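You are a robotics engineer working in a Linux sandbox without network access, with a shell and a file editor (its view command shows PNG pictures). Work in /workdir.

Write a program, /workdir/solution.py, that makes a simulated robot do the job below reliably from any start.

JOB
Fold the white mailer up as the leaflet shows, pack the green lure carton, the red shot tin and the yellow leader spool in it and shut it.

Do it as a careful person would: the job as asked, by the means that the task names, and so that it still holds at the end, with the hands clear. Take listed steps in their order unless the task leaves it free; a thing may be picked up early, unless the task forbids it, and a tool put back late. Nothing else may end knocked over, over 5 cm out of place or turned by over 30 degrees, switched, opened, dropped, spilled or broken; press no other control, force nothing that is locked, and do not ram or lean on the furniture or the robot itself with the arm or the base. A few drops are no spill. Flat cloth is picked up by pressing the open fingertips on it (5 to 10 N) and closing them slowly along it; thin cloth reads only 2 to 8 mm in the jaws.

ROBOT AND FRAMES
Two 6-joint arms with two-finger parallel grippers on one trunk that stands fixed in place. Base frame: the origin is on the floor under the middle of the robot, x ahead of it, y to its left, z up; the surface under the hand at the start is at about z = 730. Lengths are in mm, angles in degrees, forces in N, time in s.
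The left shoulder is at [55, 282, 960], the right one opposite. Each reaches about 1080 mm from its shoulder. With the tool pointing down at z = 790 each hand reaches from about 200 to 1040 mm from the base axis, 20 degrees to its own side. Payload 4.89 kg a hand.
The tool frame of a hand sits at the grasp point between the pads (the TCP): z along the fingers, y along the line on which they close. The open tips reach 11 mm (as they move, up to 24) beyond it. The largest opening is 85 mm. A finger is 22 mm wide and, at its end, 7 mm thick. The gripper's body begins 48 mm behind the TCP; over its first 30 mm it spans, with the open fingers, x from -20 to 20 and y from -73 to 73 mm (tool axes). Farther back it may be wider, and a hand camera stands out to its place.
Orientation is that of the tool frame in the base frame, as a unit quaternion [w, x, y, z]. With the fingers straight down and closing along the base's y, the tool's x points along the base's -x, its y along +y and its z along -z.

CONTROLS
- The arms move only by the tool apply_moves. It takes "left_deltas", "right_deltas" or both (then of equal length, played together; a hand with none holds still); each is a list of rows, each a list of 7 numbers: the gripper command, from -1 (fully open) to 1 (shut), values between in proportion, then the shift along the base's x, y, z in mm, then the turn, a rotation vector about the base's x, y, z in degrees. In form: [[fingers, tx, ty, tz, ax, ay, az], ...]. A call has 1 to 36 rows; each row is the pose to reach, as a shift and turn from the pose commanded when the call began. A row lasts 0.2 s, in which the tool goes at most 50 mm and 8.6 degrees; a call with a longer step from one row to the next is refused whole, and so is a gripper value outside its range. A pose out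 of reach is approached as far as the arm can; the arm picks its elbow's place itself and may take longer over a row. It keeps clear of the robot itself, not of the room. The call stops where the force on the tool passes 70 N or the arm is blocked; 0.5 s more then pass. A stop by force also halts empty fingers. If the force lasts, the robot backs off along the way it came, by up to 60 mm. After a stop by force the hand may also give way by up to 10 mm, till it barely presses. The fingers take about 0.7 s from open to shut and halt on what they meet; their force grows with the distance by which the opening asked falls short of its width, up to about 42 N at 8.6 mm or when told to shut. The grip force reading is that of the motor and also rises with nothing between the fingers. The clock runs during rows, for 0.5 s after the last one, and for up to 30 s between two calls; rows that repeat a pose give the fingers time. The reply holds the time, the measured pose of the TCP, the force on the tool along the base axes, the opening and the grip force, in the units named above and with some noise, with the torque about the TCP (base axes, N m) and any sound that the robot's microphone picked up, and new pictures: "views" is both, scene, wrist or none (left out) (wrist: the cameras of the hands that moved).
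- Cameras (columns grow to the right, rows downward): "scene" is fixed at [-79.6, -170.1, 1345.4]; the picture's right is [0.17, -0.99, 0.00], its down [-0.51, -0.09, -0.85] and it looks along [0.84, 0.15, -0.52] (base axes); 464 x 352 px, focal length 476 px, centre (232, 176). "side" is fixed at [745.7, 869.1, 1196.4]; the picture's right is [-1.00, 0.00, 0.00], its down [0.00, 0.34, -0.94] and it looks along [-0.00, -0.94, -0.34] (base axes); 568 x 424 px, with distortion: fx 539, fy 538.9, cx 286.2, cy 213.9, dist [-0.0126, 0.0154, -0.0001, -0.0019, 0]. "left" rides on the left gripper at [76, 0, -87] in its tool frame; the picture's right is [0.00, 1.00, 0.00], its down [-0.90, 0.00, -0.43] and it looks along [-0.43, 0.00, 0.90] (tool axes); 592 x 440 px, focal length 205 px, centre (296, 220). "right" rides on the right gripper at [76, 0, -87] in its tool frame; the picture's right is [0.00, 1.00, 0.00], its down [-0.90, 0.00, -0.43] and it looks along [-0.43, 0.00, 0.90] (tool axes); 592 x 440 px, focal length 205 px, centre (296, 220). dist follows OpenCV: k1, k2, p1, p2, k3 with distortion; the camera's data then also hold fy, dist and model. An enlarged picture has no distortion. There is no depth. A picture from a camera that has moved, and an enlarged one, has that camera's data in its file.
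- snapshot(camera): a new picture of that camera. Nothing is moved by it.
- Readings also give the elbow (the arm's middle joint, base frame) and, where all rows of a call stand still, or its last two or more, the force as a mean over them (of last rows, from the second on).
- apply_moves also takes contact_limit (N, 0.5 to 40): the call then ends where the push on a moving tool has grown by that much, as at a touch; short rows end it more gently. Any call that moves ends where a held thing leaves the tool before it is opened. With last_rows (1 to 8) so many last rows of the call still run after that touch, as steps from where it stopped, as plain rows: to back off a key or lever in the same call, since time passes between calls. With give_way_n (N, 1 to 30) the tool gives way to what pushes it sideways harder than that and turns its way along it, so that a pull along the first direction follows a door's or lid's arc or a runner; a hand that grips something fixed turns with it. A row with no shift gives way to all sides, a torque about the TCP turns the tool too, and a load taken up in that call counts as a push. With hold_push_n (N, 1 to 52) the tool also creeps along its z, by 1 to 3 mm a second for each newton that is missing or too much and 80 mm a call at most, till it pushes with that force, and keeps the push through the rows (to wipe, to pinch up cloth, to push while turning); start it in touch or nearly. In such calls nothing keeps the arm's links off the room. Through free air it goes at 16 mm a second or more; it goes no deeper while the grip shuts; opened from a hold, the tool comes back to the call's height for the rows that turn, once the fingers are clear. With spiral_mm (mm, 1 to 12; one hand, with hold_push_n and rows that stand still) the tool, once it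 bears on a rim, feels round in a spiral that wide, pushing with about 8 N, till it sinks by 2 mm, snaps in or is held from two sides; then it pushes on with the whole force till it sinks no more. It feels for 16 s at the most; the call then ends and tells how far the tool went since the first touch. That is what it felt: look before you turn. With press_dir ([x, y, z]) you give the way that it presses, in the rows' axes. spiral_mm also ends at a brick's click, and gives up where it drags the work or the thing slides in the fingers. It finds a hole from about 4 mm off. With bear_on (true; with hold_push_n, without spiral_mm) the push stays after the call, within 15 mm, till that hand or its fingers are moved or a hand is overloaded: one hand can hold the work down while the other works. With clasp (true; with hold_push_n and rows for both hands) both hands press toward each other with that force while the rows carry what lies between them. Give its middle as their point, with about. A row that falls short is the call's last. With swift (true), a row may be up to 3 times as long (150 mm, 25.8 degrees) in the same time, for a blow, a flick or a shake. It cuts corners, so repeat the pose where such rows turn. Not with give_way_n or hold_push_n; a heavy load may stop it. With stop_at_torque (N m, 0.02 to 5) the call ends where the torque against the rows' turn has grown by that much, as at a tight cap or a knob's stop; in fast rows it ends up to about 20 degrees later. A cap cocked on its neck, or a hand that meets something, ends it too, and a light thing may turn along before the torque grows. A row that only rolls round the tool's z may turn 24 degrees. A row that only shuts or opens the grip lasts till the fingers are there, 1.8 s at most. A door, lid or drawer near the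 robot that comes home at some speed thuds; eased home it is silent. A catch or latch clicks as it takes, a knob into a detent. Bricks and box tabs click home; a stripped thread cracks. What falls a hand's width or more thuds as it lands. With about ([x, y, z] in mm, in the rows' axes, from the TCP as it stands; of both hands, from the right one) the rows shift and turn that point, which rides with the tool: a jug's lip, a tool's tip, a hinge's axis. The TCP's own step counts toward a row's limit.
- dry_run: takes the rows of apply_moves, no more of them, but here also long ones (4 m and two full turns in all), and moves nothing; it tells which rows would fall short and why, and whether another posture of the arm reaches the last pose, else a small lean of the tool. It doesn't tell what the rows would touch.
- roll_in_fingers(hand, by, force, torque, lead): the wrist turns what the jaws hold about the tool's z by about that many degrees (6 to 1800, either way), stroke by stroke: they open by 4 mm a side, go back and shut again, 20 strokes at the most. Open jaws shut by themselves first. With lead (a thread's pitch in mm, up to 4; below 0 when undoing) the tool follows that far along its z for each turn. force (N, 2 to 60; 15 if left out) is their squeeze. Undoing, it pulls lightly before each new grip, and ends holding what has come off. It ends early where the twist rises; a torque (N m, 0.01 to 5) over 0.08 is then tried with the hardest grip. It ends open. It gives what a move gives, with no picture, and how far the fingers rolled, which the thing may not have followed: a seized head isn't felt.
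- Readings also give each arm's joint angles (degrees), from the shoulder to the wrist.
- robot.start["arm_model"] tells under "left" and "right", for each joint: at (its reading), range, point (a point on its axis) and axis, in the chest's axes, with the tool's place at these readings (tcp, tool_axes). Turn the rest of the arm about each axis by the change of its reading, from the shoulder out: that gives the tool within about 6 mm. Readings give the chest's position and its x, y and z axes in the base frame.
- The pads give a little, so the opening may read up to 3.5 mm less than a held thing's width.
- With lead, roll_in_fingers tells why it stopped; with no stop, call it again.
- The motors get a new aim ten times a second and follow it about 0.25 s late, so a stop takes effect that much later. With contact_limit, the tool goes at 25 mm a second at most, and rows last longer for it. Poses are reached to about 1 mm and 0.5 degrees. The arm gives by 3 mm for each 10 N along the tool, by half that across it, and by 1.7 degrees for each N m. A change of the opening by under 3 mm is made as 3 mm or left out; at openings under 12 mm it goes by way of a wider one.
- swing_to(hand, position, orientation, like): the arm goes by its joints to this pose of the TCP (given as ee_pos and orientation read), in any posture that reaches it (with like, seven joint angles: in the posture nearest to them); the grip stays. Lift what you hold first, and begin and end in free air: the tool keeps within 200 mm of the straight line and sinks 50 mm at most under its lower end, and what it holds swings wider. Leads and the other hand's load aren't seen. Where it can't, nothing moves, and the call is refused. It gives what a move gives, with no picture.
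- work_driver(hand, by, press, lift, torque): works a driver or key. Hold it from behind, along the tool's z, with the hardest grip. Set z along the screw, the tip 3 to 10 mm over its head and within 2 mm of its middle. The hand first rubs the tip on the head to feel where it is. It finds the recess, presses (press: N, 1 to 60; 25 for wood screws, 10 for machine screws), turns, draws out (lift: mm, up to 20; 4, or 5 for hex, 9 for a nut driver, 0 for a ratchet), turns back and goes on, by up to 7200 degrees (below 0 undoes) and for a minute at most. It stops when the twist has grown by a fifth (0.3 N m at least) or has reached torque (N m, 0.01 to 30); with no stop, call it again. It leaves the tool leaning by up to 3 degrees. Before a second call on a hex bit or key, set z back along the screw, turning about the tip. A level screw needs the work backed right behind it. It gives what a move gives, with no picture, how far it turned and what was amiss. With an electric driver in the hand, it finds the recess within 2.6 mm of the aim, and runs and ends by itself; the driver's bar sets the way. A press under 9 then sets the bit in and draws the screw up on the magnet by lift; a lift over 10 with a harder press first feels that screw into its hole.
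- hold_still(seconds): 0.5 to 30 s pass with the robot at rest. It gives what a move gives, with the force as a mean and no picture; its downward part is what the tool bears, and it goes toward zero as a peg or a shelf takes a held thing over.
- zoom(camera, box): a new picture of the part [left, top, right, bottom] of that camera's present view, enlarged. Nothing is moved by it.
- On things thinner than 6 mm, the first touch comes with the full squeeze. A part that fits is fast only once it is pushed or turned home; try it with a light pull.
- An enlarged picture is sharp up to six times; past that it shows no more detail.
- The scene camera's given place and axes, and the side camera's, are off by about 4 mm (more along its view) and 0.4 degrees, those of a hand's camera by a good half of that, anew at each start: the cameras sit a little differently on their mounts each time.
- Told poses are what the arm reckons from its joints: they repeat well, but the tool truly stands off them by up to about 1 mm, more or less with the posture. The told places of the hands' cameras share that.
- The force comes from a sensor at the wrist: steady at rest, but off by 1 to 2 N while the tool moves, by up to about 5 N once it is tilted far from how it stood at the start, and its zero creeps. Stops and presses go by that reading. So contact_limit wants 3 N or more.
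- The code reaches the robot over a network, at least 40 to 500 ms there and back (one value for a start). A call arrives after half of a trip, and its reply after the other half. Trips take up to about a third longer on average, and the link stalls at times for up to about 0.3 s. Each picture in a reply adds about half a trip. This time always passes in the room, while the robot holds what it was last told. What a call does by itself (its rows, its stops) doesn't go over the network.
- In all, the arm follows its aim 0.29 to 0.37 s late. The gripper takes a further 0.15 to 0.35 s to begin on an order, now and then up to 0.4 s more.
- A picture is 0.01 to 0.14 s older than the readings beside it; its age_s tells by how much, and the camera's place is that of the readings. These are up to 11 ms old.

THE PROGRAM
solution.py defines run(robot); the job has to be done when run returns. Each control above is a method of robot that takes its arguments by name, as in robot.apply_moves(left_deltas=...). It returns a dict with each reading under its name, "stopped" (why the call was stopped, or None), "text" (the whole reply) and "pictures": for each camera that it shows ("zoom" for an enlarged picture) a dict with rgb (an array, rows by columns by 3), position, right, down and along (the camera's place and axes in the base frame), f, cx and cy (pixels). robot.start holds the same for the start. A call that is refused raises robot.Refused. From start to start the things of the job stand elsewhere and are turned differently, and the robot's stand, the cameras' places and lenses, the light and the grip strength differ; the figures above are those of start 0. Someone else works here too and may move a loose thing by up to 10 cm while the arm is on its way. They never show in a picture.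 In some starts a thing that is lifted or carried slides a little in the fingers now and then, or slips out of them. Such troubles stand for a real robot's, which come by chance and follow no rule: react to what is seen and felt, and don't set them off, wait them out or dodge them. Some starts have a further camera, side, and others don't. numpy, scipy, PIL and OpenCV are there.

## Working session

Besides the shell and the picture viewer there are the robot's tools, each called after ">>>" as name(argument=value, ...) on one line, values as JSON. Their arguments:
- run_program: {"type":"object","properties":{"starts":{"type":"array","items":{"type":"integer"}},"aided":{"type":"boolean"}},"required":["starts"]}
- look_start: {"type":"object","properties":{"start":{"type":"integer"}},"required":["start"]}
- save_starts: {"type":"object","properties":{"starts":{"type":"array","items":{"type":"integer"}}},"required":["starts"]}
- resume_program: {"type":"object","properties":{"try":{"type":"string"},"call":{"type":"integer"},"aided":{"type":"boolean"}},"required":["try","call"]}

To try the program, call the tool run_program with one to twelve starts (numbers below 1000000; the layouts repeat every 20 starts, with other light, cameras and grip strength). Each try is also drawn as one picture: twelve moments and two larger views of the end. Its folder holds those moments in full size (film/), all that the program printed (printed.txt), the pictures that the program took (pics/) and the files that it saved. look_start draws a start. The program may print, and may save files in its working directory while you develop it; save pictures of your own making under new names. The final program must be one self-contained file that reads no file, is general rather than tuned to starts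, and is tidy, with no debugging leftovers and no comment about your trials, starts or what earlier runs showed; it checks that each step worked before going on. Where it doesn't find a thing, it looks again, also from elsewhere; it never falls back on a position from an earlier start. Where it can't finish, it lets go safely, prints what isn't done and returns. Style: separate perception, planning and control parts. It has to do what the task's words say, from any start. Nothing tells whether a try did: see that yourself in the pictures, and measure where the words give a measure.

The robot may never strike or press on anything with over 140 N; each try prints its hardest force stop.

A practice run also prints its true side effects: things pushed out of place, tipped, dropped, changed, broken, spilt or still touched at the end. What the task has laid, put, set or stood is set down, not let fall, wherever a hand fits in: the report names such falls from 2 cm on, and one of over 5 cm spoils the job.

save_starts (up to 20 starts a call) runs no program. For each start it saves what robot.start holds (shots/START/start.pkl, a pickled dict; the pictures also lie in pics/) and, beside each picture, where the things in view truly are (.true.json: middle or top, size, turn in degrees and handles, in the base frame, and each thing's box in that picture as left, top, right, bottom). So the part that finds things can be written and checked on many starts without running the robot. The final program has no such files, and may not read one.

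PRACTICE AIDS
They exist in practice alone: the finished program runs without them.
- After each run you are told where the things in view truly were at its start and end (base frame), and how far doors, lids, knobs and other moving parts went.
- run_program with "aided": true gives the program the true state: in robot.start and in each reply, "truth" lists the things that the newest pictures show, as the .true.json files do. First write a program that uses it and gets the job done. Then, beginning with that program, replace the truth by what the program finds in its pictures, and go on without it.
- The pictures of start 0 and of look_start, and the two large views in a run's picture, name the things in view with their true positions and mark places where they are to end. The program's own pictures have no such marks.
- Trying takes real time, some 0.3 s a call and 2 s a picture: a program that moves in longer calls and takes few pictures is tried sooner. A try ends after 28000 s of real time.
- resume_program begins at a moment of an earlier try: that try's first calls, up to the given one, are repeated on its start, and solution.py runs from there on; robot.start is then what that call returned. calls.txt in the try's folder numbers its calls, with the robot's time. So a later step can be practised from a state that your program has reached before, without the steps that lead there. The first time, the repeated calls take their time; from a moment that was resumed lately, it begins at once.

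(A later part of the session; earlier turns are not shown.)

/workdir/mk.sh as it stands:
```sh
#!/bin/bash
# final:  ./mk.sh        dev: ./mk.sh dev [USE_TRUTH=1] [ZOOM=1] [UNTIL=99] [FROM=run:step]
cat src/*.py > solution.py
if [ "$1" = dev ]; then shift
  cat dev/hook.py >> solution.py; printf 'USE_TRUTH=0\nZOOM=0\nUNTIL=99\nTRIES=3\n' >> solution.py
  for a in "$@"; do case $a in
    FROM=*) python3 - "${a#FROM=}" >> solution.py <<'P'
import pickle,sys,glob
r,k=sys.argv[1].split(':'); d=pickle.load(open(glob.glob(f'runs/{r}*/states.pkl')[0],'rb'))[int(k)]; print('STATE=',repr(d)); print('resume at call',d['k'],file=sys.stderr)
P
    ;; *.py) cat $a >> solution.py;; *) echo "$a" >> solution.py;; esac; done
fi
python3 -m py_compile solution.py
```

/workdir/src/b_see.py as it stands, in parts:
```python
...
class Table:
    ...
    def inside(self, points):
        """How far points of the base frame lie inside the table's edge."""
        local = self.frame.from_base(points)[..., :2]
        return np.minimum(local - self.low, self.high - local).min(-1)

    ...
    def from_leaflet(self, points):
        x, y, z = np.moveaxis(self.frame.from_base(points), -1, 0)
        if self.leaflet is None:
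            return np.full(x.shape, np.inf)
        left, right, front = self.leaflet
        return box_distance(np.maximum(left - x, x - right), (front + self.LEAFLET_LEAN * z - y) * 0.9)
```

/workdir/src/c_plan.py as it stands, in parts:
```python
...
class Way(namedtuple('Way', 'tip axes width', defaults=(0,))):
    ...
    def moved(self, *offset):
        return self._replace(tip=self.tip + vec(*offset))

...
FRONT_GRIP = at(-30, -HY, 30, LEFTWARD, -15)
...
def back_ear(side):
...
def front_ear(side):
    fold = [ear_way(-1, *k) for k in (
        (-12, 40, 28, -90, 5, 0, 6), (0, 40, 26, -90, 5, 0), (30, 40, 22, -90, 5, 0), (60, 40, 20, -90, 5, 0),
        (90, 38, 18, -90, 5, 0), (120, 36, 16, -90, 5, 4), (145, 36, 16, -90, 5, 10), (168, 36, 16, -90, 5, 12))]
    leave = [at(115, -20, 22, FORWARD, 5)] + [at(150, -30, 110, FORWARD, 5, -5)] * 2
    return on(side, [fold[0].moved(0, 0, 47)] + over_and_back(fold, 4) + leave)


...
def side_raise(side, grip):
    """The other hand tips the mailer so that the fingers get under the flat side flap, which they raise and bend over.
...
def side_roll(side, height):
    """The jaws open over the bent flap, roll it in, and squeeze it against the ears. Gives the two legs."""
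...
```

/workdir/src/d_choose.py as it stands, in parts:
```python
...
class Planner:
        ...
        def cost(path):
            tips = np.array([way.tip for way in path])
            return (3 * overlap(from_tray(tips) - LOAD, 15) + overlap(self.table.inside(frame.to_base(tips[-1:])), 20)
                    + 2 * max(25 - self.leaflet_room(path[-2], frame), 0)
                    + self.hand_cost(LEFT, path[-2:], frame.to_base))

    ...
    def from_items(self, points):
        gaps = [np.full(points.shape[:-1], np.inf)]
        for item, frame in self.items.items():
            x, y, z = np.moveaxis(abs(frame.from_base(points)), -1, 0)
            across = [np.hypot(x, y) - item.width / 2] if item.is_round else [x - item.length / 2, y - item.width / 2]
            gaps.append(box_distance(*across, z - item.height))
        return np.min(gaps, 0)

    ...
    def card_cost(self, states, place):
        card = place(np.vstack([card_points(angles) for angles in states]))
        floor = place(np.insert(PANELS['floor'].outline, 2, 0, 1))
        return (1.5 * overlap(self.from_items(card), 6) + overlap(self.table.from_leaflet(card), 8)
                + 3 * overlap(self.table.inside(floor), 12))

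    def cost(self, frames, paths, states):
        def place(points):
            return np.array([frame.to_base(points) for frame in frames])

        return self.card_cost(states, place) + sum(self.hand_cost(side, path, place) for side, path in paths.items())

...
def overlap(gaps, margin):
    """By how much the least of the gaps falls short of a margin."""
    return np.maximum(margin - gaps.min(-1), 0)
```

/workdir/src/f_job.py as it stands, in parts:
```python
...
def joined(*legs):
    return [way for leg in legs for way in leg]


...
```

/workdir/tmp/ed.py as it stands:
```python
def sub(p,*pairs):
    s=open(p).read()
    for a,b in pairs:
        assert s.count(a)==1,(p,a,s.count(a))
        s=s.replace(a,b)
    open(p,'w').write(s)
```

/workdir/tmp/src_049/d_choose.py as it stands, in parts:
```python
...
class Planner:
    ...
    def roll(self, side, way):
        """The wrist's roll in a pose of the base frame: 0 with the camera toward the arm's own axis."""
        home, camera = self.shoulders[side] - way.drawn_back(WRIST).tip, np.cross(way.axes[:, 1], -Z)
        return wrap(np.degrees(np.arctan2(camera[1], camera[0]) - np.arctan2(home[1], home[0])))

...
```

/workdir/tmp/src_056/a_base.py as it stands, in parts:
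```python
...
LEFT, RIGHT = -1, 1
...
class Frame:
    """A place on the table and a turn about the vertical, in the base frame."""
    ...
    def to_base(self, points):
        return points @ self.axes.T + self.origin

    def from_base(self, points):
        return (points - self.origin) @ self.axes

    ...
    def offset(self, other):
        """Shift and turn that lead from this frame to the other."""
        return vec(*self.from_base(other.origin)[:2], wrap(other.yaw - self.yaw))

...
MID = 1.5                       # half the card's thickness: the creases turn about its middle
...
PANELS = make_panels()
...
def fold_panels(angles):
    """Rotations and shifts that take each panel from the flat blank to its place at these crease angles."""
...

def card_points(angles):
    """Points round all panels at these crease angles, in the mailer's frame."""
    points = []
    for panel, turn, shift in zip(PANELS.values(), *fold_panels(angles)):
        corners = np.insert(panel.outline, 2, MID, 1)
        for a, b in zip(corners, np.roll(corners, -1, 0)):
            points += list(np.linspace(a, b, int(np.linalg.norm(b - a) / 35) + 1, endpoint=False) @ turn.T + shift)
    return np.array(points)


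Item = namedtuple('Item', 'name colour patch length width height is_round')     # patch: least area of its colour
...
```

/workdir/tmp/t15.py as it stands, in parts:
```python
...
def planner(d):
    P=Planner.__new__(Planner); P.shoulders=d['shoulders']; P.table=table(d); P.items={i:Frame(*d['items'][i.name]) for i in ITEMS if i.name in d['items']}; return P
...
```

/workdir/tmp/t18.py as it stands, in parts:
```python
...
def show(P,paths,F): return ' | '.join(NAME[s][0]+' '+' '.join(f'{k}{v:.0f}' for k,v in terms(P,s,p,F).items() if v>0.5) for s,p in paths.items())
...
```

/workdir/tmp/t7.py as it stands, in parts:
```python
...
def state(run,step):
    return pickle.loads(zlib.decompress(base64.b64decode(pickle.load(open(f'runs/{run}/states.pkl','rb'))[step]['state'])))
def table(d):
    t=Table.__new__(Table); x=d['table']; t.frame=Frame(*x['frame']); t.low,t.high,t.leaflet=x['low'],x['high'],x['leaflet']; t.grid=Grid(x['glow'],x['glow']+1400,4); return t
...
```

```bash
cd /workdir; OMP_NUM_THREADS=1 python3 tmp/t19.py 4 18 78 16; grep -h "slide" runs/055_start44/moves.txt; cat > tmp/t20.py <<'E'
exec(open('tmp/t18.py').read().split("if __name__=='x'")[0])
for r in ('055_start44',):
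  d=state(r,1); P=planner(d); print({s:P.table.frame.from_base(v) for s,v in P.shoulders.items()},P.table.leaflet,P.table.low,{i.name:P.table.frame.offset(f) for i,f in P.items.items()})
  for k in (3,4,5,7,8,10):
    d=state(r,k); print(k,P.table.frame.offset(Frame(*d['frame'])))
  g=FRONT_GRIP; legs=side_raise(RIGHT,g); w=joined(back_ear(RIGHT),front_ear(RIGHT),*(l[0] for l in legs),*side_roll(RIGHT,80)); paths={RIGHT:w,LEFT:joined(*(l[1] for l in legs))}
  ang={'front':90,'back':86,'lid':-37,'left back ear':-35,'right back ear':-35}
  for m in ((13,-91,-3),(-147,-52,8),(-110,-20,0),(-60,-10,0),(-100,-40,15),(0,-20,0),(0,0,20)):
    F=P.table.frame.moved(*m); c=F.to_base(card_points(ang)); print(m,show(P,paths,F),'items',P.from_items(c).min().round(),'leaf',P.table.from_leaflet(c).min().round(),P.cost([F],paths,[ang]))
E
python3 tmp/t20.py
```

```text
055_start44  [ 13 -91 -3] [-147 -52  8] [-147 -52  8] [-107 -83 -10] t0.4
  back [ 18. -90.   0.] -> [ 13. -91.  -3.] card0 l  | r  t0.4
  right [-162.   30.   11.] -> [-147.  -52.    8.] card11 r  | l  t0.6
  left [0. 0. 0.] -> [-147.  -52.    8.] card11 l  | r  t0.5
  ready [ 36. -36. -18.] -> [-107.  -83.  -10.] card0 r  | l  t0.4
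054_start56  [ 25 -17 -18] [-32 39  0] [64 9 0] [-50 -39 -8] t0.4
  back [30. -6.  5.] -> [ 25. -17. -18.] card0 l  | r  t0.5
  right [-72.  36.  18.] -> [-32.  39.   0.] card0 r  | l  t0.5
  left [ 96. -30.   0.] -> [64.  9.  0.] card0 l  | r  t0.5
  ready [-114.  -48.   -8.] -> [-50. -39.  -8.] card0 r  | l  t0.4
049_start18  [ 58 35 -14] [131 55 -35] [124 118 -30] [138 192 21] [140 90 -47] t0.4
  drag [48. 48.  0.] -> [ 58.  35. -14.] card0 l  | r  t0.4
  back [ 66.  36. -21.] -> [131.  55. -35.] card0 l  | r  t0.3
  right [-42.  48.   5.] -> [124. 118. -30.] card0 r  | l  t0.5
  left [-24.  72.  51.] -> [138. 192.  21.] card0 l  | r  t0.4
  ready [-36. -96. -68.] -> [140.  90. -47.] card0 r  | l behind20 roll1 t0.4
057_start78  [ 32 54 -14] [107 61 -36] [115 114 -28] [135 164 26] [135 84 -48] t0.2
  drag [18. 60.  0.] -> [ 32.  54. -14.] card0 l  | r  t0.3
  back [ 72.  24. -22.] -> [107.  61. -36.] card0 l  | r  t0.5
  right [-24.  48.   8.] -> [115. 114. -28.] card0 r  | l  t0.5
  left [-6. 54. 54.] -> [135. 164.  26.] card0 l  | r  t0.5
  ready [-36. -72. -74.] -> [135.  84. -48.] card0 r  | l behind11 roll3 t0.2
   slide [  2. -50.   0.]
   slide [-79. 107.   6.]
   slide [ 38. -52.   0.]
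   slide [-72. -70.  -7.]
   slide [-43.   9. -26.]
   slide [-122.  -80.    2.]
{-1: array([-129.5, -738.8,  229.9]), 1: array([ 464.4, -144.8,  229.9])} (np.float64(-593.9696961966998), np.float64(-172.53405460951757), np.float64(84.85281374238559)) [-594. -181.] {'green lure carton': array([-265.6,  -82.1,  -51. ]), 'red shot tin': array([-424.7,   -3.4,  165. ]), 'yellow leader spool': array([-463. , -118.7,  135. ])}
3 [ 31.3 -41.8  -3.5]
4 [ 29.6 -90.8  -3.3]
5 [-44.4  21.2   2.4]
7 [-45.9  19.7   2.2]
8 [ -5.8 -30.3   2.6]
10 [ -74.3 -104.2   -4.3]
(13, -91, -3) r strain130 trunk66 | l  items 7.0 leaf 96.0 [589.2]
(-147, -52, 8) r  | l  items -2.0 leaf 49.0 [11.4]
(-110, -20, 0) r  | l  items -16.0 leaf 18.0 [32.2]
(-60, -10, 0) r strain17 | l  items -16.0 leaf 9.0 [83.3]
(-100, -40, 15) r  | l  items -16.0 leaf 48.0 [32.2]
(0, -20, 0) r strain70 trunk15 | l  items 22.0 leaf 45.0 [252.7]
(0, 0, 20) r strain102 | l  items 19.0 leaf 49.0 [305.2]
```

```bash
cd /workdir; python3 - <<'E'
exec(open('tmp/ed.py').read())
sub('src/a_base.py',
('''def card_points(angles):
    """Points round all panels at these crease angles, in the mailer's frame."""
    points = []
    for panel, turn, shift in zip(PANELS.values(), *fold_panels(angles)):
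        corners = np.insert(panel.outline, 2, MID, 1)
        for a, b in zip(corners, np.roll(corners, -1, 0)):
            points += list(np.linspace(a, b, int(np.linalg.norm(b - a) / 35) + 1, endpoint=False) @ turn.T + shift)
    return np.array(points)
''','''def card_points(angles):
    """Points round and on all panels at these crease angles, in the mailer's frame."""
    points = []
    for panel, turn, shift in zip(PANELS.values(), *fold_panels(angles)):
        rim = np.insert(panel.outline, 2, MID, 1)
        for corners in (rim, rim.mean(0) + 0.4 * (rim - rim.mean(0))):
            for a, b in zip(corners, np.roll(corners, -1, 0)):
                points += list(np.linspace(a, b, int(np.linalg.norm(b - a) / 30) + 1, endpoint=False) @ turn.T + shift)
    return np.array(points)
'''))
sub('src/d_choose.py',
("""        return (1.5 * overlap(self.from_items(card), 6) + overlap(self.table.from_leaflet(card), 8)
                + 3 * overlap(self.table.inside(floor), 12))
""","""        crowding = 6 - self.from_items(card)
        return (np.maximum(crowding.max(-1), 0) + 0.5 * np.maximum(crowding, 0).sum(-1) / len(states)
                + overlap(self.table.from_leaflet(card), 8) + 3 * overlap(self.table.inside(floor), 12))
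"""))
E
OMP_NUM_THREADS=1 python3 tmp/t19.py;  OMP_NUM_THREADS=1 python3 tmp/t19.py 4
```

```text
049_start0  [ 0  0 -14] [ -6  1 -14] [ -3 -12 -12] [ 3 -13 -8] t0.4
054_start21  [ -4 -30 -7] [ -4 -30 -7] [ -4 -30 -7] [ -4 -36 -10] t0.3
050_start22  [ 10 -14 -9] [ 5 -7 1] [ 5 -7 1] [-24 -43 -2] t0.5
049_start3  [ 0 0 -7] [-24  3  1] [-24  3  1] [-24 -9 -9] t0.5
055_start44  [ 13 -91 -3] [-46 39 -0] [ -4 -22  6] [ -74 -107  -1] t0.5
  right [-66. 126.   3.] -> [-46.  39.  -0.] card18 r  | l  t0.5
056_start85  [ -1 -12 -4] [ -1 -12 -4] [ -1 -12  5] [126 -20  2] t0.5
  ready [126. -18.  -3.] -> [126. -20.   2.] card0 r behind18 | l  t0.5
054_start46  [ 14 -52 -12] [ 2 -49 -12] [ 49 -59 -12] [ 49 -59 -12] t0.5
050_start27  [ 27 -79 -7] [ 5 -64 -7] [ 28 -67 -7] [ 31 -92 -7] t0.5
050_start28  [ 0 -66 -5] [ -6 -65 -5] [ -6 -65 -5] [ -7 -83 -5] t0.5
050_start29  [ 1 -6 -6] [-22  8 -6] [-22  8 -6] [-23  2 -13] t0.5
050_start30  [ 31 -56 -12] [-19 -2 -8] [ 40 -53 -8] [ 0 -78 -8] t0.5
054_start51  [ 0  0 -20] [ -6  2 -20] [ 30 -24 -2] [ -1 -53  1] t0.5
057_start72  [-5 -7 -5] [-65 -2  9] [-65 -2  9] [-66  4 -13] t0.5
057_start93  [ 0  0 -11] [ 0  0 -11] [ 4 -13 -11] [ 4 -13 -11] t0.5
054_start54  [ 0 -48 -5] [ 0 -48 -5] [ 0 -48 -5] [ 5 -66 -5] t0.5
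056_start75  [-12 -50 -1] [-12 -50 -1] [-12 -50 -1] [-13 -62 -1] t0.5
054_start56  [ 25 -17 -18] [-32 39  0] [64 9 0] [-50 -39 -8] t0.5
054_start57  [ -5 -12 -3] [-17  0  3] [-17  0  3] [-22 -6 -10] t0.4
049_start18  [ 58 35 -14] [131 55 -35] [124 118 -30] [138 192 21] [140 90 -47] t0.5
  drag [48. 48.  0.] -> [ 58.  35. -14.] card0 l  | r  t0.4
  ready [-36. -96. -68.] -> [140.  90. -47.] card0 r  | l behind20 roll1 t0.5
054_start59  [ 2 -72 -2] [-22 -72 -2] [-22 -72 -2] [-22 -84 -3] t0.3
050_start38  [ 54 42 -14] [113 59 -35] [111 119 -29] [133 59 -41] [139 93 -46] t0.5
  drag [42. 54.  0.] -> [ 54.  42. -14.] card0 l  | r  t0.4
  ready [-18.  30.  -5.] -> [139.  93. -46.] card1 r behind4 | l behind20 roll1 t0.5
057_start78  [ 32 54 -14] [107 61 -36] [115 114 -28] [135 164 26] [135 84 -48] t0.2
  drag [18. 60.  0.] -> [ 32.  54. -14.] card0 l  | r  t0.3
  ready [-36. -72. -74.] -> [135.  84. -48.] card0 r  | l behind11 roll3 t0.2
057_start98  [ 58 35 -14] [119 58 -35] [108 116 -29] [124 46 -44] [140 89 -47] t0.5
  drag [48. 48.  0.] -> [ 58.  35. -14.] card0 l  | r  t0.4
  ready [-18.  42.  -3.] -> [140.  89. -47.] card4 r  | l behind18 roll1 t0.5
055_start44  [ 13 -91 -3] [-46 39 -0] [ -4 -22  6] [ -74 -107  -1] t0.2
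  back [ 18. -90.   0.] -> [ 13. -91.  -3.] card0 l  | r  t0.3
  right [-66. 126.   3.] -> [-46.  39.  -0.] card18 r  | l  t0.3
  left [ 42. -60.   6.] -> [ -4. -22.   6.] card0 l  | r  t0.2
  ready [-78. -78.  -7.] -> [ -74. -107.   -1.] card0 r  | l  t0.2
```

```bash
cd /workdir; sed -i 's/+ overlap(self.table.from_leaflet(card), 8) + 3/+ 3 * overlap(self.table.from_leaflet(card), 8) + 3/' src/d_choose.py; OMP_NUM_THREADS=1 python3 tmp/t19.py | grep -v "^0"; OMP_NUM_THREADS=1 python3 tmp/t19.py 4;  awk 'length>120{print FILENAME":"FNR}' src/*.py; ./mk.sh dev TRIES=4
```

```text
  right [-60. 120.   4.] -> [-40.  32.   1.] card35 r strain1 | l  t0.5
  ready [126. -18.  -3.] -> [126. -20.   2.] card0 r behind18 | l  t0.5
  drag [48. 48.  0.] -> [ 58.  35. -14.] card0 l  | r  t0.4
  ready [-36. -96. -68.] -> [140.  90. -47.] card0 r  | l behind20 roll1 t0.5
  drag [42. 54.  0.] -> [ 54.  42. -14.] card0 l  | r  t0.4
  ready [-18.  30.  -5.] -> [139.  93. -46.] card1 r behind4 | l behind20 roll1 t0.5
  drag [18. 60.  0.] -> [ 32.  54. -14.] card0 l  | r  t0.4
  ready [-36. -72. -74.] -> [135.  84. -48.] card0 r  | l behind11 roll3 t0.2
  drag [48. 48.  0.] -> [ 58.  35. -14.] card0 l  | r  t0.4
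  ready [-18.  42.  -3.] -> [140.  89. -47.] card4 r  | l behind18 roll1 t0.5
055_start44  [ 13 -91 -3] [-40 32  1] [ -3 -39  1] [ -74 -100  -4] t0.2
  back [ 18. -90.   0.] -> [ 13. -91.  -3.] card0 l  | r  t0.2
  right [-60. 120.   4.] -> [-40.  32.   1.] card35 r strain1 | l  t0.2
  left [ 36. -72.   0.] -> [ -3. -39.   1.] card0 l  | r  t0.2
  ready [-72. -60.  -5.] -> [ -74. -100.   -4.] card0 r  | l  t0.2
```

>>> run_program(starts=[64,84,78,158], aided=true)

```text
start 64: the program ran to its end; ended at 132 s after 82 calls; force stops 0; side effects: order box front is still touched; picture: runs/058_start64/film.png
truly, at the start (base frame, mm): white mailer middle [490.0, -194.0, 731.0], turned -138.0 degrees; green lure carton middle [621.0, 53.0, 738.0], turned -7.0 degrees; white mailer inside top [493.0, -197.0, 733.0], turned -138.0 degrees; red shot tin middle [790.0, 111.0, 738.0], turned -151.0 degrees; yellow leader spool middle [735.0, 223.0, 738.0], turned 47.0 degrees; white mailer lid middle [606.0, -324.0, 731.0], turned to -0.0 degrees (shut 90.0, open 0.0); white mailer back wall middle [549.0, -259.0, 731.0], turned to -0.0 degrees (shut 90.0, open 0.0); white mailer right lid wing middle [528.0, -394.0, 731.0], turned to 0.0 degrees (shut 90.0, open 0.0); white mailer right back ear middle [462.0, -335.0, 731.0], turned to 0.0 degrees (shut 90.0, open 0.0); white mailer tuck flap middle [661.0, -386.0, 731.0], turned to 0.0 degrees (shut 90.0, open 0.0); white mailer left lid wing middle [685.0, -254.0, 731.0], turned to 0.0 degrees (shut 90.0, open 0.0); white mailer left back ear middle [633.0, -182.0, 731.0], turned to 0.0 degrees (shut 90.0, open 0.0); white mailer right outer wall middle [397.0, -277.0, 731.0], turned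 to -0.0 degrees (shut 90.0, open 0.0); white mailer left front ear middle [518.0, -52.0, 731.0], turned to -0.0 degrees (shut 90.0, open 0.0); white mailer right wall top middle [371.0, -300.0, 731.0], turned to 0.0 degrees (shut 90.0, open 0.0); white mailer left outer wall middle [583.0, -111.0, 731.0], turned to -0.0 degrees (shut 90.0, open 0.0)
truly, at the end (base frame, mm): white mailer middle [493.0, -252.0, 733.0], turned 153.0 degrees; green lure carton middle [621.0, 53.0, 738.0], turned -7.0 degrees; white mailer inside top [491.0, -256.0, 734.0], turned 153.0 degrees; red shot tin middle [790.0, 111.0, 738.0], turned -151.0 degrees; yellow leader spool middle [735.0, 223.0, 738.0], turned 47.0 degrees; white mailer front wall middle [518.0, -202.0, 765.0], turned to 88.9 degrees (shut 90.0, open 0.0); white mailer left front ear middle [621.0, -254.0, 765.0], turned to -0.6 degrees (shut 90.0, open 0.0); white mailer left outer wall middle [604.0, -309.0, 734.0], turned to 0.0 degrees (shut 90.0, open 0.0); white mailer back wall middle [464.0, -307.0, 763.0], turned to 80.5 degrees (shut 90.0, open 0.0); white mailer right front ear middle [427.0, -183.0, 763.0], turned to 89.6 degrees (shut 90.0, open 0.0); white mailer left wall top middle [635.0, -325.0, 734.0], turned to 0.6 degrees (shut 90.0, open 0.0); white mailer left back ear middle [558.0, -369.0, 760.0], turned to -28.8 degrees (shut 90.0, open 0.0); white mailer right back ear middle [396.0, -245.0, 766.0], turned to 92.3 degrees (shut 90.0, open 0.0); white mailer right wall top middle [350.0, -179.0, 733.0], turned to -0.0 degrees (shut 90.0, open 0.0); white mailer right inner wall middle [320.0, -163.0, 733.0], turned to -0.0 degrees (shut 90.0, open 0.0); white mailer right outer wall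 middle [381.0, -195.0, 732.0], turned to 0.8 degrees (shut 90.0, open 0.0)
truly, parts that move: white mailer lid turns from 90 (shut) to 0 (open) degrees: -0 at the start, -77.1 to 1.2 on the way, -39.5 at the end; white mailer back wall turns from 90 (shut) to 0 (open) degrees: -0 at the start, -0.1 to 162.1 on the way, 80.5 at the end; white mailer right lid wing turns from 90 (shut) to 0 (open) degrees: 0 at the start, 0 to 1.4 on the way, 1.4 at the end; white mailer right back ear turns from 90 (shut) to 0 (open) degrees: 0 at the start, -75 to 92.4 on the way, 92.3 at the end; white mailer tuck flap turns from 90 (shut) to 0 (open) degrees: 0 at the start, 0 to 0.6 on the way, 0.6 at the end; white mailer left lid wing turns from 90 (shut) to 0 (open) degrees: 0 at the start, 0 to 0.1 on the way, 0.1 at the end; white mailer left back ear turns from 90 (shut) to 0 (open) degrees: 0 at the start, -75 to 0.1 on the way, -28.8 at the end; white mailer right outer wall turns from 90 (shut) to 0 (open) degrees: -0 at the start, -0 to 0.8 on the way, 0.8 at the end
FAILED folding the right ears 42 Failure('the mailer slipped from the fingers') ['<lambda>:1268', 'fold_ears:1518', 'slide_for:1796', 'slide_for:1349', 'require:1249']
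   now [ 17.4 -16.2 -30. ] li-38 ba84 LBE-36 LO2 fr98 [15.2, 84.9]
   look50 reckon[ 14.8 -62.  -41.1] | vision[ 0.1 -0.3 -0.2] ba81(81) fr55(56) li-37(-38) a0.91
   !64 right hand out of reach, approached as far as the arm can: row 4 (row 4: the arm would meet the other arm; short by 12.0 mm and 6.0 degrees)
FAILED locking the right wall 64 Failure('an arm could not follow its path') ['<lambda>:1269', 'lock_side:1529', 'move:1791', 'move:1285', 'move:1221']
   now [ 1.1  2.  -0.7] ba80 RBE92 LBE-29 RFE90 fr89 [2.8, 0.0]
   !68 right hand out of reach, approached as far as the arm can: row 4 (row 4: the arm would meet the other arm; short by 14.0 mm and 0.0 degrees)
   !69 right hand out of reach, approached as far as the arm can: row 1 (row 1: the arm would meet the other arm; short by 12.0 mm and 6.0 degrees)
FAILED locking the right wall 69 Failure('an arm could not follow its path') ['<lambda>:1269', 'lock_side:1529', 'move:1791', 'move:1285', 'move:1221']
   now [ 1.1  2.  -0.7] ba80 RBE92 LBE-29 RFE90 fr89 [2.8, 0.0]
   !73 right hand out of reach, approached as far as the arm can: row 4 (row 4: the arm would meet the other arm; short by 15.0 mm and 0.0 degrees)
   !74 right hand out of reach, approached as far as the arm can: row 1 (row 1: the arm would meet the other arm; short by 12.0 mm and 6.0 degrees)
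FAILED locking the right wall 74 Failure('an arm could not follow its path') ['<lambda>:1269', 'lock_side:1529', 'move:1791', 'move:1285', 'move:1221']
   now [ 1.1  2.  -0.7] ba80 RBE92 LBE-29 RFE90 fr89 [2.8, 0.0]
   !78 right hand out of reach, approached as far as the arm can: row 4 (row 4: the arm would meet the other arm; short by 15.0 mm and 0.0 degrees)
   !79 right hand out of reach, approached as far as the arm can: row 1 (row 1: the arm would meet the other arm; short by 12.0 mm and 6.0 degrees)
FAILED locking the right wall 79 Failure('an arm could not follow its path') ['<lambda>:1269', 'lock_side:1529', 'move:1791', 'move:1285', 'move:1221']
   now [ 1.1  2.  -0.7] ba80 RBE92 LBE-29 RFE90 fr89 [2.8, 0.0]
0@0 1@6 2@17 3@26 4@41 5@63

start 84: the program ran to its end; ended at 190 s after 98 calls; force stops 0; side effects: order box front is still touched; picture: runs/058_start84/film.png
truly, at the start (base frame, mm): white mailer middle [490.0, -194.0, 731.0], turned -138.0 degrees; green lure carton middle [621.0, 53.0, 738.0], turned -7.0 degrees; white mailer inside top [493.0, -197.0, 733.0], turned -138.0 degrees; red shot tin middle [790.0, 111.0, 738.0], turned -151.0 degrees; yellow leader spool middle [735.0, 223.0, 738.0], turned 47.0 degrees; white mailer lid middle [606.0, -324.0, 731.0], turned to -0.0 degrees (shut 90.0, open 0.0); white mailer left lid wing middle [685.0, -254.0, 731.0], turned to 0.0 degrees (shut 90.0, open 0.0); white mailer back wall middle [549.0, -259.0, 731.0], turned to -0.0 degrees (shut 90.0, open 0.0); white mailer left back ear middle [633.0, -182.0, 731.0], turned to 0.0 degrees (shut 90.0, open 0.0); white mailer tuck flap middle [661.0, -386.0, 731.0], turned to 0.0 degrees (shut 90.0, open 0.0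); white mailer right lid wing middle [528.0, -394.0, 731.0], turned to 0.0 degrees (shut 90.0, open 0.0); white mailer left outer wall middle [583.0, -111.0, 731.0], turned to -0.0 degrees (shut 90.0, open 0.0); white mailer right back ear middle [462.0, -335.0, 731.0], turned to 0.0 degrees (shut 90.0, open 0.0); white mailer left wall top middle [609.0, -87.0, 731.0], turned to 0.0 degrees (shut 90.0, open 0.0); white mailer left front ear middle [518.0, -52.0, 731.0], turned to -0.0 degrees (shut 90.0, open 0.0); white mailer left inner wall middle [635.0, -65.0, 731.0], turned to 0.0 degrees (shut 90.0, open 0.0)
truly, at the end (base frame, mm): white mailer middle [478.0, -233.0, 732.0], turned 156.0 degrees; green lure carton middle [621.0, 53.0, 738.0], turned -7.0 degrees; white mailer inside top [476.0, -237.0, 733.0], turned 156.0 degrees; red shot tin middle [790.0, 111.0, 738.0], turned -151.0 degrees; yellow leader spool middle [735.0, 223.0, 738.0], turned 47.0 degrees; white mailer front wall middle [501.0, -181.0, 764.0], turned to 89.3 degrees (shut 90.0, open 0.0); white mailer left front ear middle [606.0, -229.0, 763.0], turned to -1.2 degrees (shut 90.0, open 0.0); white mailer left outer wall middle [592.0, -285.0, 732.0], turned to 0.3 degrees (shut 90.0, open 0.0); white mailer back wall middle [453.0, -289.0, 763.0], turned to 82.0 degrees (shut 90.0, open 0.0); white mailer right front ear middle [408.0, -167.0, 763.0], turned to 88.4 degrees (shut 90.0, open 0.0); white mailer left wall top middle [623.0, -299.0, 732.0], turned to -0.2 degrees (shut 90.0, open 0.0); white mailer left back ear middle [548.0, -347.0, 759.0], turned to -33.0 degrees (shut 90.0, open 0.0); white mailer right back ear middle [382.0, -229.0, 765.0], turned to 92.9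 degrees (shut 90.0, open 0.0); white mailer right inner wall middle [301.0, -153.0, 732.0], turned to -0.0 degrees (shut 90.0, open 0.0); white mailer right wall top middle [332.0, -167.0, 732.0], turned to 0.0 degrees (shut 90.0, open 0.0); white mailer right outer wall middle [364.0, -181.0, 732.0], turned to 0.1 degrees (shut 90.0, open 0.0)
truly, parts that move: white mailer lid turns from 90 (shut) to 0 (open) degrees: -0 at the start, -77.2 to 1.2 on the way, -38.7 at the end; white mailer left lid wing turns from 90 (shut) to 0 (open) degrees: 0 at the start, 0 to 0 on the way, 0 at the end; white mailer back wall turns from 90 (shut) to 0 (open) degrees: -0 at the start, -0.1 to 162.2 on the way, 82 at the end; white mailer left back ear turns from 90 (shut) to 0 (open) degrees: 0 at the start, -75.5 to 0.1 on the way, -33 at the end; white mailer tuck flap turns from 90 (shut) to 0 (open) degrees: 0 at the start, 0 to 0.6 on the way, 0.5 at the end; white mailer right lid wing turns from 90 (shut) to 0 (open) degrees: 0 at the start, 0 to 1.4 on the way, 1.3 at the end; white mailer left outer wall turns from 90 (shut) to 0 (open) degrees: -0 at the start, -1.1 to 2.5 on the way, 0.3 at the end; white mailer right back ear turns from 90 (shut) to 0 (open) degrees: 0 at the start, -75.5 to 93.1 on the way, 92.9 at the end
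d out of reach, approached as far as the arm can: row 1 (row 1: the arm can't take that pose from this posture; short by 0.0 mm and 4.0 degrees)
   look50 reckon[ 11.1 -71.2 -42.1] | vision[ 0.6  0.3 -0.3] ba82(82) fr56(56) li-38(-39) a0.86
FAILED folding the right ears 55 Failure('the mailer slipped from the fingers') ['<lambda>:1268', 'fold_ears:1518', 'slide_for:1796', 'slide_for:1349', 'require:1249']
   now [ 25.8 -34.9 -46.6] li-39 ba83 LBE-36 LO2 fr102 [23.2, 85.2]
   look66 reckon[ 18.3 -76.6 -56.6] | vision[ 0.2  0.4 -0.2] ba83(83) fr59(59) li-42(-39) a0.88
   !80 right hand out of reach, approached as far as the arm can: row 4 (row 4: the arm would meet the other arm; short by 9.0 mm and 5.0 degrees)
FAILED locking the right wall 80 Failure('an arm could not follow its path') ['<lambda>:1269', 'lock_side:1529', 'move:1791', 'move:1285', 'move:1221']
   now [-0.3  1.9  0.1] ba82 LBE-33 RBE93 RFE88 fr89 [2.8, 0.0]
   !84 right hand out of reach, approached as far as the arm can: row 4 (row 4: the arm would meet the other arm; short by 13.0 mm and 0.0 degrees)
   !85 right hand out of reach, approached as far as the arm can: row 1 (row 1: the arm would meet the other arm; short by 11.0 mm and 6.0 degrees)
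FAILED locking the right wall 85 Failure('an arm could not follow its path') ['<lambda>:1269', 'lock_side:1529', 'move:1791', 'move:1285', 'move:1221']
   now [-0.1  2.   0. ] ba82 LBE-33 RBE93 RFE88 fr89 [2.8, 0.0]
   !89 right hand out of reach, approached as far as the arm can: row 4 (row 4: the arm would meet the other arm; short by 15.0 mm and 0.0 degrees)
   !90 right hand out of reach, approached as far as the arm can: row 1 (row 1: the arm would meet the other arm; short by 11.0 mm and 6.0 degrees)
FAILED locking the right wall 90 Failure('an arm could not follow its path') ['<lambda>:1269', 'lock_side:1529', 'move:1791', 'move:1285', 'move:1221']
   now [-0.1  2.   0. ] ba82 LBE-33 RBE93 RFE88 fr89 [2.8, 0.0]
   !94 right hand out of reach, approached as far as the arm can: row 4 (row 4: the arm would meet the other arm; short by 15.0 mm and 0.0 degrees)
   !95 right hand out of reach, approached as far as the arm can: row 1 (row 1: the arm would meet the other arm; short by 11.0 mm and 6.0 degrees)
FAILED locking the right wall 95 Failure('an arm could not follow its path') ['<lambda>:1269', 'lock_side:1529', 'move:1791', 'move:1285', 'move:1221']
   now [-0.1  2.   0. ] ba82 LBE-33 RBE93 RFE88 fr89 [2.8, 0.0]
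0@0 1@6 2@17 3@26 4@41 5@79

start 78: the program ran to its end; ended at 513 s after 221 calls; force stops 0; side effects: none; picture: runs/058_start78/film.png
truly, at the start (base frame, mm): white mailer middle [362.0, 234.0, 731.0], turned -104.0 degrees; green lure carton middle [320.0, 570.0, 738.0], turned 169.0 degrees; white mailer inside top [366.0, 233.0, 733.0], turned -104.0 degrees; red shot tin middle [433.0, 619.0, 738.0], turned -45.0 degrees; yellow leader spool middle [316.0, 650.0, 738.0], turned 95.0 degrees; white mailer right lid wing middle [507.0, 90.0, 731.0], turned to 0.0 degrees (shut 90.0, open 0.0); white mailer right back ear middle [419.0, 102.0, 731.0], turned to 0.0 degrees (shut 90.0, open 0.0); white mailer left inner wall middle [409.0, 423.0, 731.0], turned to 0.0 degrees (shut 90.0, open 0.0); white mailer right wall top middle [324.0, 79.0, 731.0], turned to 0.0 degrees (shut 90.0, open 0.0); white mailer left wall top middle [400.0, 390.0, 731.0], turned to 0.0 degrees (shut 90.0, open 0.0); white mailer right inner wall middle [316.0, 46.0, 731.0], turned to 0.0 degrees (shut 90.0, open 0.0); white mailer right outer wall middle [332.0, 113.0, 731.0], turned to -0.0 degrees (shut 90.0, open 0.0); white mailer lid middle [532.0, 193.0, 731.0], turned to -0.0 degrees (shut 90.0, open 0.0); white mailer left front ear middle [306.0, 367.0, 731.0], turned to -0.0 degrees (shut 90.0, open 0.0); white mailer left outer wall middle [392.0, 356.0, 731.0], turned to -0.0 degrees (shut 90.0, open 0.0); white mailer back wall middle [448.0, 213.0, 731.0], turned to -0.0 degrees (shut 90.0, open 0.0)
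truly, at the end (base frame, mm): white mailer middle [457.0, 96.0, 731.0], turned -135.0 degrees; green lure carton middle [456.0, 96.0, 741.0], turned 46.0 degrees; white mailer inside top [460.0, 93.0, 733.0], turned -135.0 degrees; red shot tin middle [457.0, 96.0, 758.0], turned -134.0 degrees; yellow leader spool middle [458.0, 96.0, 774.0], turned -39.0 degrees; white mailer left wall top middle [521.0, 160.0, 794.0], turned to 92.6 degrees (shut 90.0, open 0.0); white mailer right wall top middle [394.0, 32.0, 794.0], turned to 91.2 degrees (shut 90.0, open 0.0); white mailer left front ear middle [498.0, 183.0, 762.0], turned to 89.5 degrees (shut 90.0, open 0.0); white mailer left lid wing middle [514.0, 153.0, 770.0], turned to 94.2 degrees (shut 90.0, open 0.0); white mailer left outer wall middle [523.0, 163.0, 763.0], turned to 89.6 degrees (shut 90.0, open 0.0); white mailer left inner wall middle [518.0, 157.0, 763.0], turned to 86.8 degrees (shut 90.0, open 0.0); white mailer right back ear middle [416.0, 10.0, 761.0], turned to 89.5 degrees (shut 90.0, open 0.0); white mailer right outer wall middle [392.0, 29.0, 763.0], turned to 89.6 degrees (shut 90.0, open 0.0); white mailer right lid wing middle [401.0, 38.0, 770.0], turned to 94.1 degrees (shut 90.0, open 0.0); white mailer left back ear middle [543.0, 138.0, 761.0], turned to 89.5 degrees (shut 90.0, open 0.0); white mailer right inner wall middle [397.0, 35.0, 763.0], turned to 88.1 degrees (shut 90.0, open 0.0)
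truly, parts that move: white mailer right lid wing turns from 90 (shut) to 0 (open) degrees: 0 at the start, 0 to 94.4 on the way, 94.1 at the end; white mailer right back ear turns from 90 (shut) to 0 (open) degrees: 0 at the start, -73.1 to 92.2 on the way, 89.5 at the end; white mailer left inner wall turns from 90 (shut) to 0 (open) degrees: 0 at the start, 0 to 106.4 on the way, 86.8 at the end; white mailer right wall top turns from 90 (shut) to 0 (open) degrees: 0 at the start, 0 to 98.6 on the way, 91.2 at the end; white mailer left wall top turns from 90 (shut) to 0 (open) degrees: 0 at the start, 0 to 99.2 on the way, 92.6 at the end; white mailer right inner wall turns from 90 (shut) to 0 (open) degrees: 0 at the start, 0 to 101.5 on the way, 88.1 at the end; white mailer right outer wall turns from 90 (shut) to 0 (open) degrees: -0 at the start, -0 to 90.4 on the way, 89.6 at the end; white mailer lid turns from 90 (shut) to 0 (open) degrees: -0 at the start, -76.8 to 90.6 on the way, 90.6 at the end
   look67 reckon[0.5 0.6 0.3] | vision[0.6 0.9 0.1] ba84(84) li-31(-38) a0.86
0@0 1@6 2@40 3@49 4@64 5@73 6@82 7@91 8@100 9@110 10@121 11@142 12@163 13@184 14@198 15@207 16@213
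END 221 510.8

start 158: the program ran to its end; ended at 385 s after 252 calls; force stops 0; side effects: order shot was dropped, not set down; red shot tin was let fall 6 cm into its place; picture: runs/058_start158/film.png
truly, at the start (base frame, mm): white mailer middle [362.0, 234.0, 731.0], turned -104.0 degrees; green lure carton middle [320.0, 570.0, 738.0], turned 169.0 degrees; white mailer inside top [366.0, 233.0, 733.0], turned -104.0 degrees; red shot tin middle [433.0, 619.0, 738.0], turned -45.0 degrees; yellow leader spool middle [316.0, 650.0, 738.0], turned 95.0 degrees; white mailer right lid wing middle [507.0, 90.0, 731.0], turned to 0.0 degrees (shut 90.0, open 0.0); white mailer tuck flap middle [612.0, 173.0, 731.0], turned to -0.0 degrees (shut 90.0, open 0.0); white mailer right back ear middle [419.0, 102.0, 731.0], turned to 0.0 degrees (shut 90.0, open 0.0); white mailer lid middle [532.0, 193.0, 731.0], turned to -0.0 degrees (shut 90.0, open 0.0); white mailer back wall middle [448.0, 213.0, 731.0], turned to -0.0 degrees (shut 90.0, open 0.0); white mailer right wall top middle [324.0, 79.0, 731.0], turned to 0.0 degrees (shut 90.0, open 0.0); white mailer right outer wall middle [332.0, 113.0, 731.0], turned to -0.0 degrees (shut 90.0, open 0.0); white mailer right inner wall middle [316.0, 46.0, 731.0], turned to 0.0 degrees (shut 90.0, open 0.0); white mailer left lid wing middle [557.0, 295.0, 731.0], turned to 0.0 degrees (shut 90.0, open 0.0); arbor press ram middle [560.0, 1150.0, 1047.0], slid to 55.6 (shut 0.0, open 56.0); white mailer left back ear middle [474.0, 325.0, 731.0], turned to 0.0 degrees (shut 90.0, open 0.0)
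truly, at the end (base frame, mm): white mailer middle [443.0, 98.0, 731.0], turned -138.0 degrees; green lure carton middle [441.0, 96.0, 741.0], turned 42.0 degrees; white mailer inside top [445.0, 95.0, 733.0], turned -138.0 degrees; red shot tin middle [487.0, 152.0, 777.0], turned -137.0 degrees; yellow leader spool middle [316.0, 650.0, 738.0], turned 95.0 degrees; white mailer right lid wing middle [427.0, -42.0, 837.0], turned to 1.0 degrees (shut 90.0, open 0.0); white mailer right wall top middle [376.0, 37.0, 794.0], turned to 92.5 degrees (shut 90.0, open 0.0); white mailer right back ear middle [397.0, 13.0, 762.0], turned to 89.5 degrees (shut 90.0, open 0.0); white mailer right outer wall middle [373.0, 35.0, 763.0], turned to 89.6 degrees (shut 90.0, open 0.0); white mailer right inner wall middle [379.0, 40.0, 763.0], turned to 86.8 degrees (shut 90.0, open 0.0); white mailer right front ear middle [355.0, 61.0, 762.0], turned to 89.5 degrees (shut 90.0, open 0.0); white mailer lid middle [505.0, 28.0, 837.0], turned to -39.0 degrees (shut 90.0, open 0.0); white mailer tuck flap middle [541.0, -11.0, 900.0], turned to 0.5 degrees (shut 90.0, open 0.0); white mailer left front ear middle [488.0, 182.0, 762.0], turned to 89.5 degrees (shut 90.0, open 0.0); white mailer front wall middle [405.0, 140.0, 763.0], turned to 89.3 degrees (shut 90.0, open 0.0); white mailer left wall top middle [510.0, 158.0, 794.0], turned to 92.1 degrees (shut 90.0, open 0.0)
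truly, parts that move: white mailer right lid wing turns from 90 (shut) to 0 (open) degrees: 0 at the start, 0 to 1.2 on the way, 1 at the end; white mailer tuck flap turns from 90 (shut) to 0 (open) degrees: -0 at the start, -0 to 0.6 on the way, 0.5 at the end; white mailer right back ear turns from 90 (shut) to 0 (open) degrees: 0 at the start, -76.3 to 92.9 on the way, 89.5 at the end; white mailer lid turns from 90 (shut) to 0 (open) degrees: -0 at the start, -78 to 1 on the way, -39 at the end; white mailer back wall turns from 90 (shut) to 0 (open) degrees: -0 at the start, -0.1 to 162.5 on the way, 88.9 at the end; white mailer right wall top turns from 90 (shut) to 0 (open) degrees: 0 at the start, 0 to 99 on the way, 92.5 at the end; white mailer right outer wall turns from 90 (shut) to 0 (open) degrees: -0 at the start, -0 to 90.4 on the way, 89.6 at the end; white mailer right inner wall turns from 90 (shut) to 0 (open) degrees: 0 at the start, 0 to 100.2 on the way, 86.8 at the end
   look68 reckon[-1.1  0.2  0.7] | vision[-0.6  0.2  0.5] ba85(86) li-33(-39) a0.83
   !156 left hand out of reach, approached as far as the arm can: row 6 (row 6: the arm would meet the other arm; short by 16.0 mm and 0.0 degrees)
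FAILED packing the red shot tin 156 Failure('an arm could not follow its path') ['<lambda>:1274', 'pack:1637', 'carry:1616', 'move:1791', 'move:1285', 'move:1221']
   now [-0.9  0.7 -0.1] li-39 ba89 RT92 LBE90 LT92 LO90 LI87 LFE90 fr89 [44.1, 85.0]
   !160 left hand out of reach, approached as far as the arm can: row 4 (row 4: the arm would meet the other arm; short by 5.0 mm and 0.0 degrees)
   !161 left hand out of reach, approached as far as the arm can: row 1 (row 1: the arm would meet the other arm; short by 3.0 mm and 0.0 degrees)
FAILED packing the yellow leader spool 183 Failure('it is not to be seen') ['<lambda>:1274', 'pack:1633', 'take:1591', 'look_for:1585']
   now [-1.2  0.8 -0.5] RBE90 li-39 RT92 RO90 RI87 LT92 LFE90 RFE90 fr89 [85.0, 85.0]
FAILED packing the yellow leader spool 205 Failure('it is not to be seen') ['<lambda>:1274', 'pack:1633', 'take:1591', 'look_for:1585']
   now [-1.1  1.  -0.4] RBE90 li-39 RT92 RO90 RI87 LT92 LFE90 RFE90 fr89 [85.0, 85.0]
FAILED packing the yellow leader spool 227 Failure('it is not to be seen') ['<lambda>:1274', 'pack:1633', 'take:1591', 'look_for:1585']
   now [-1.3  0.8 -0.6] RBE90 li-39 RT92 RO90 RI87 LT92 LFE90 RFE90 fr89 [85.0, 85.0]
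FAILED packing the yellow leader spool 249 Failure('it is not to be seen') ['<lambda>:1274', 'pack:1633', 'take:1591', 'look_for:1585']
   now [-1.   0.8 -0.4] RBE90 li-39 RT92 RO90 RI87 LT92 LFE90 RFE90 fr89 [85.0, 85.0]
0@0 1@6 2@40 3@49 4@65 5@74 6@84 7@93 8@102 9@111 10@122 11@143 12@166
```

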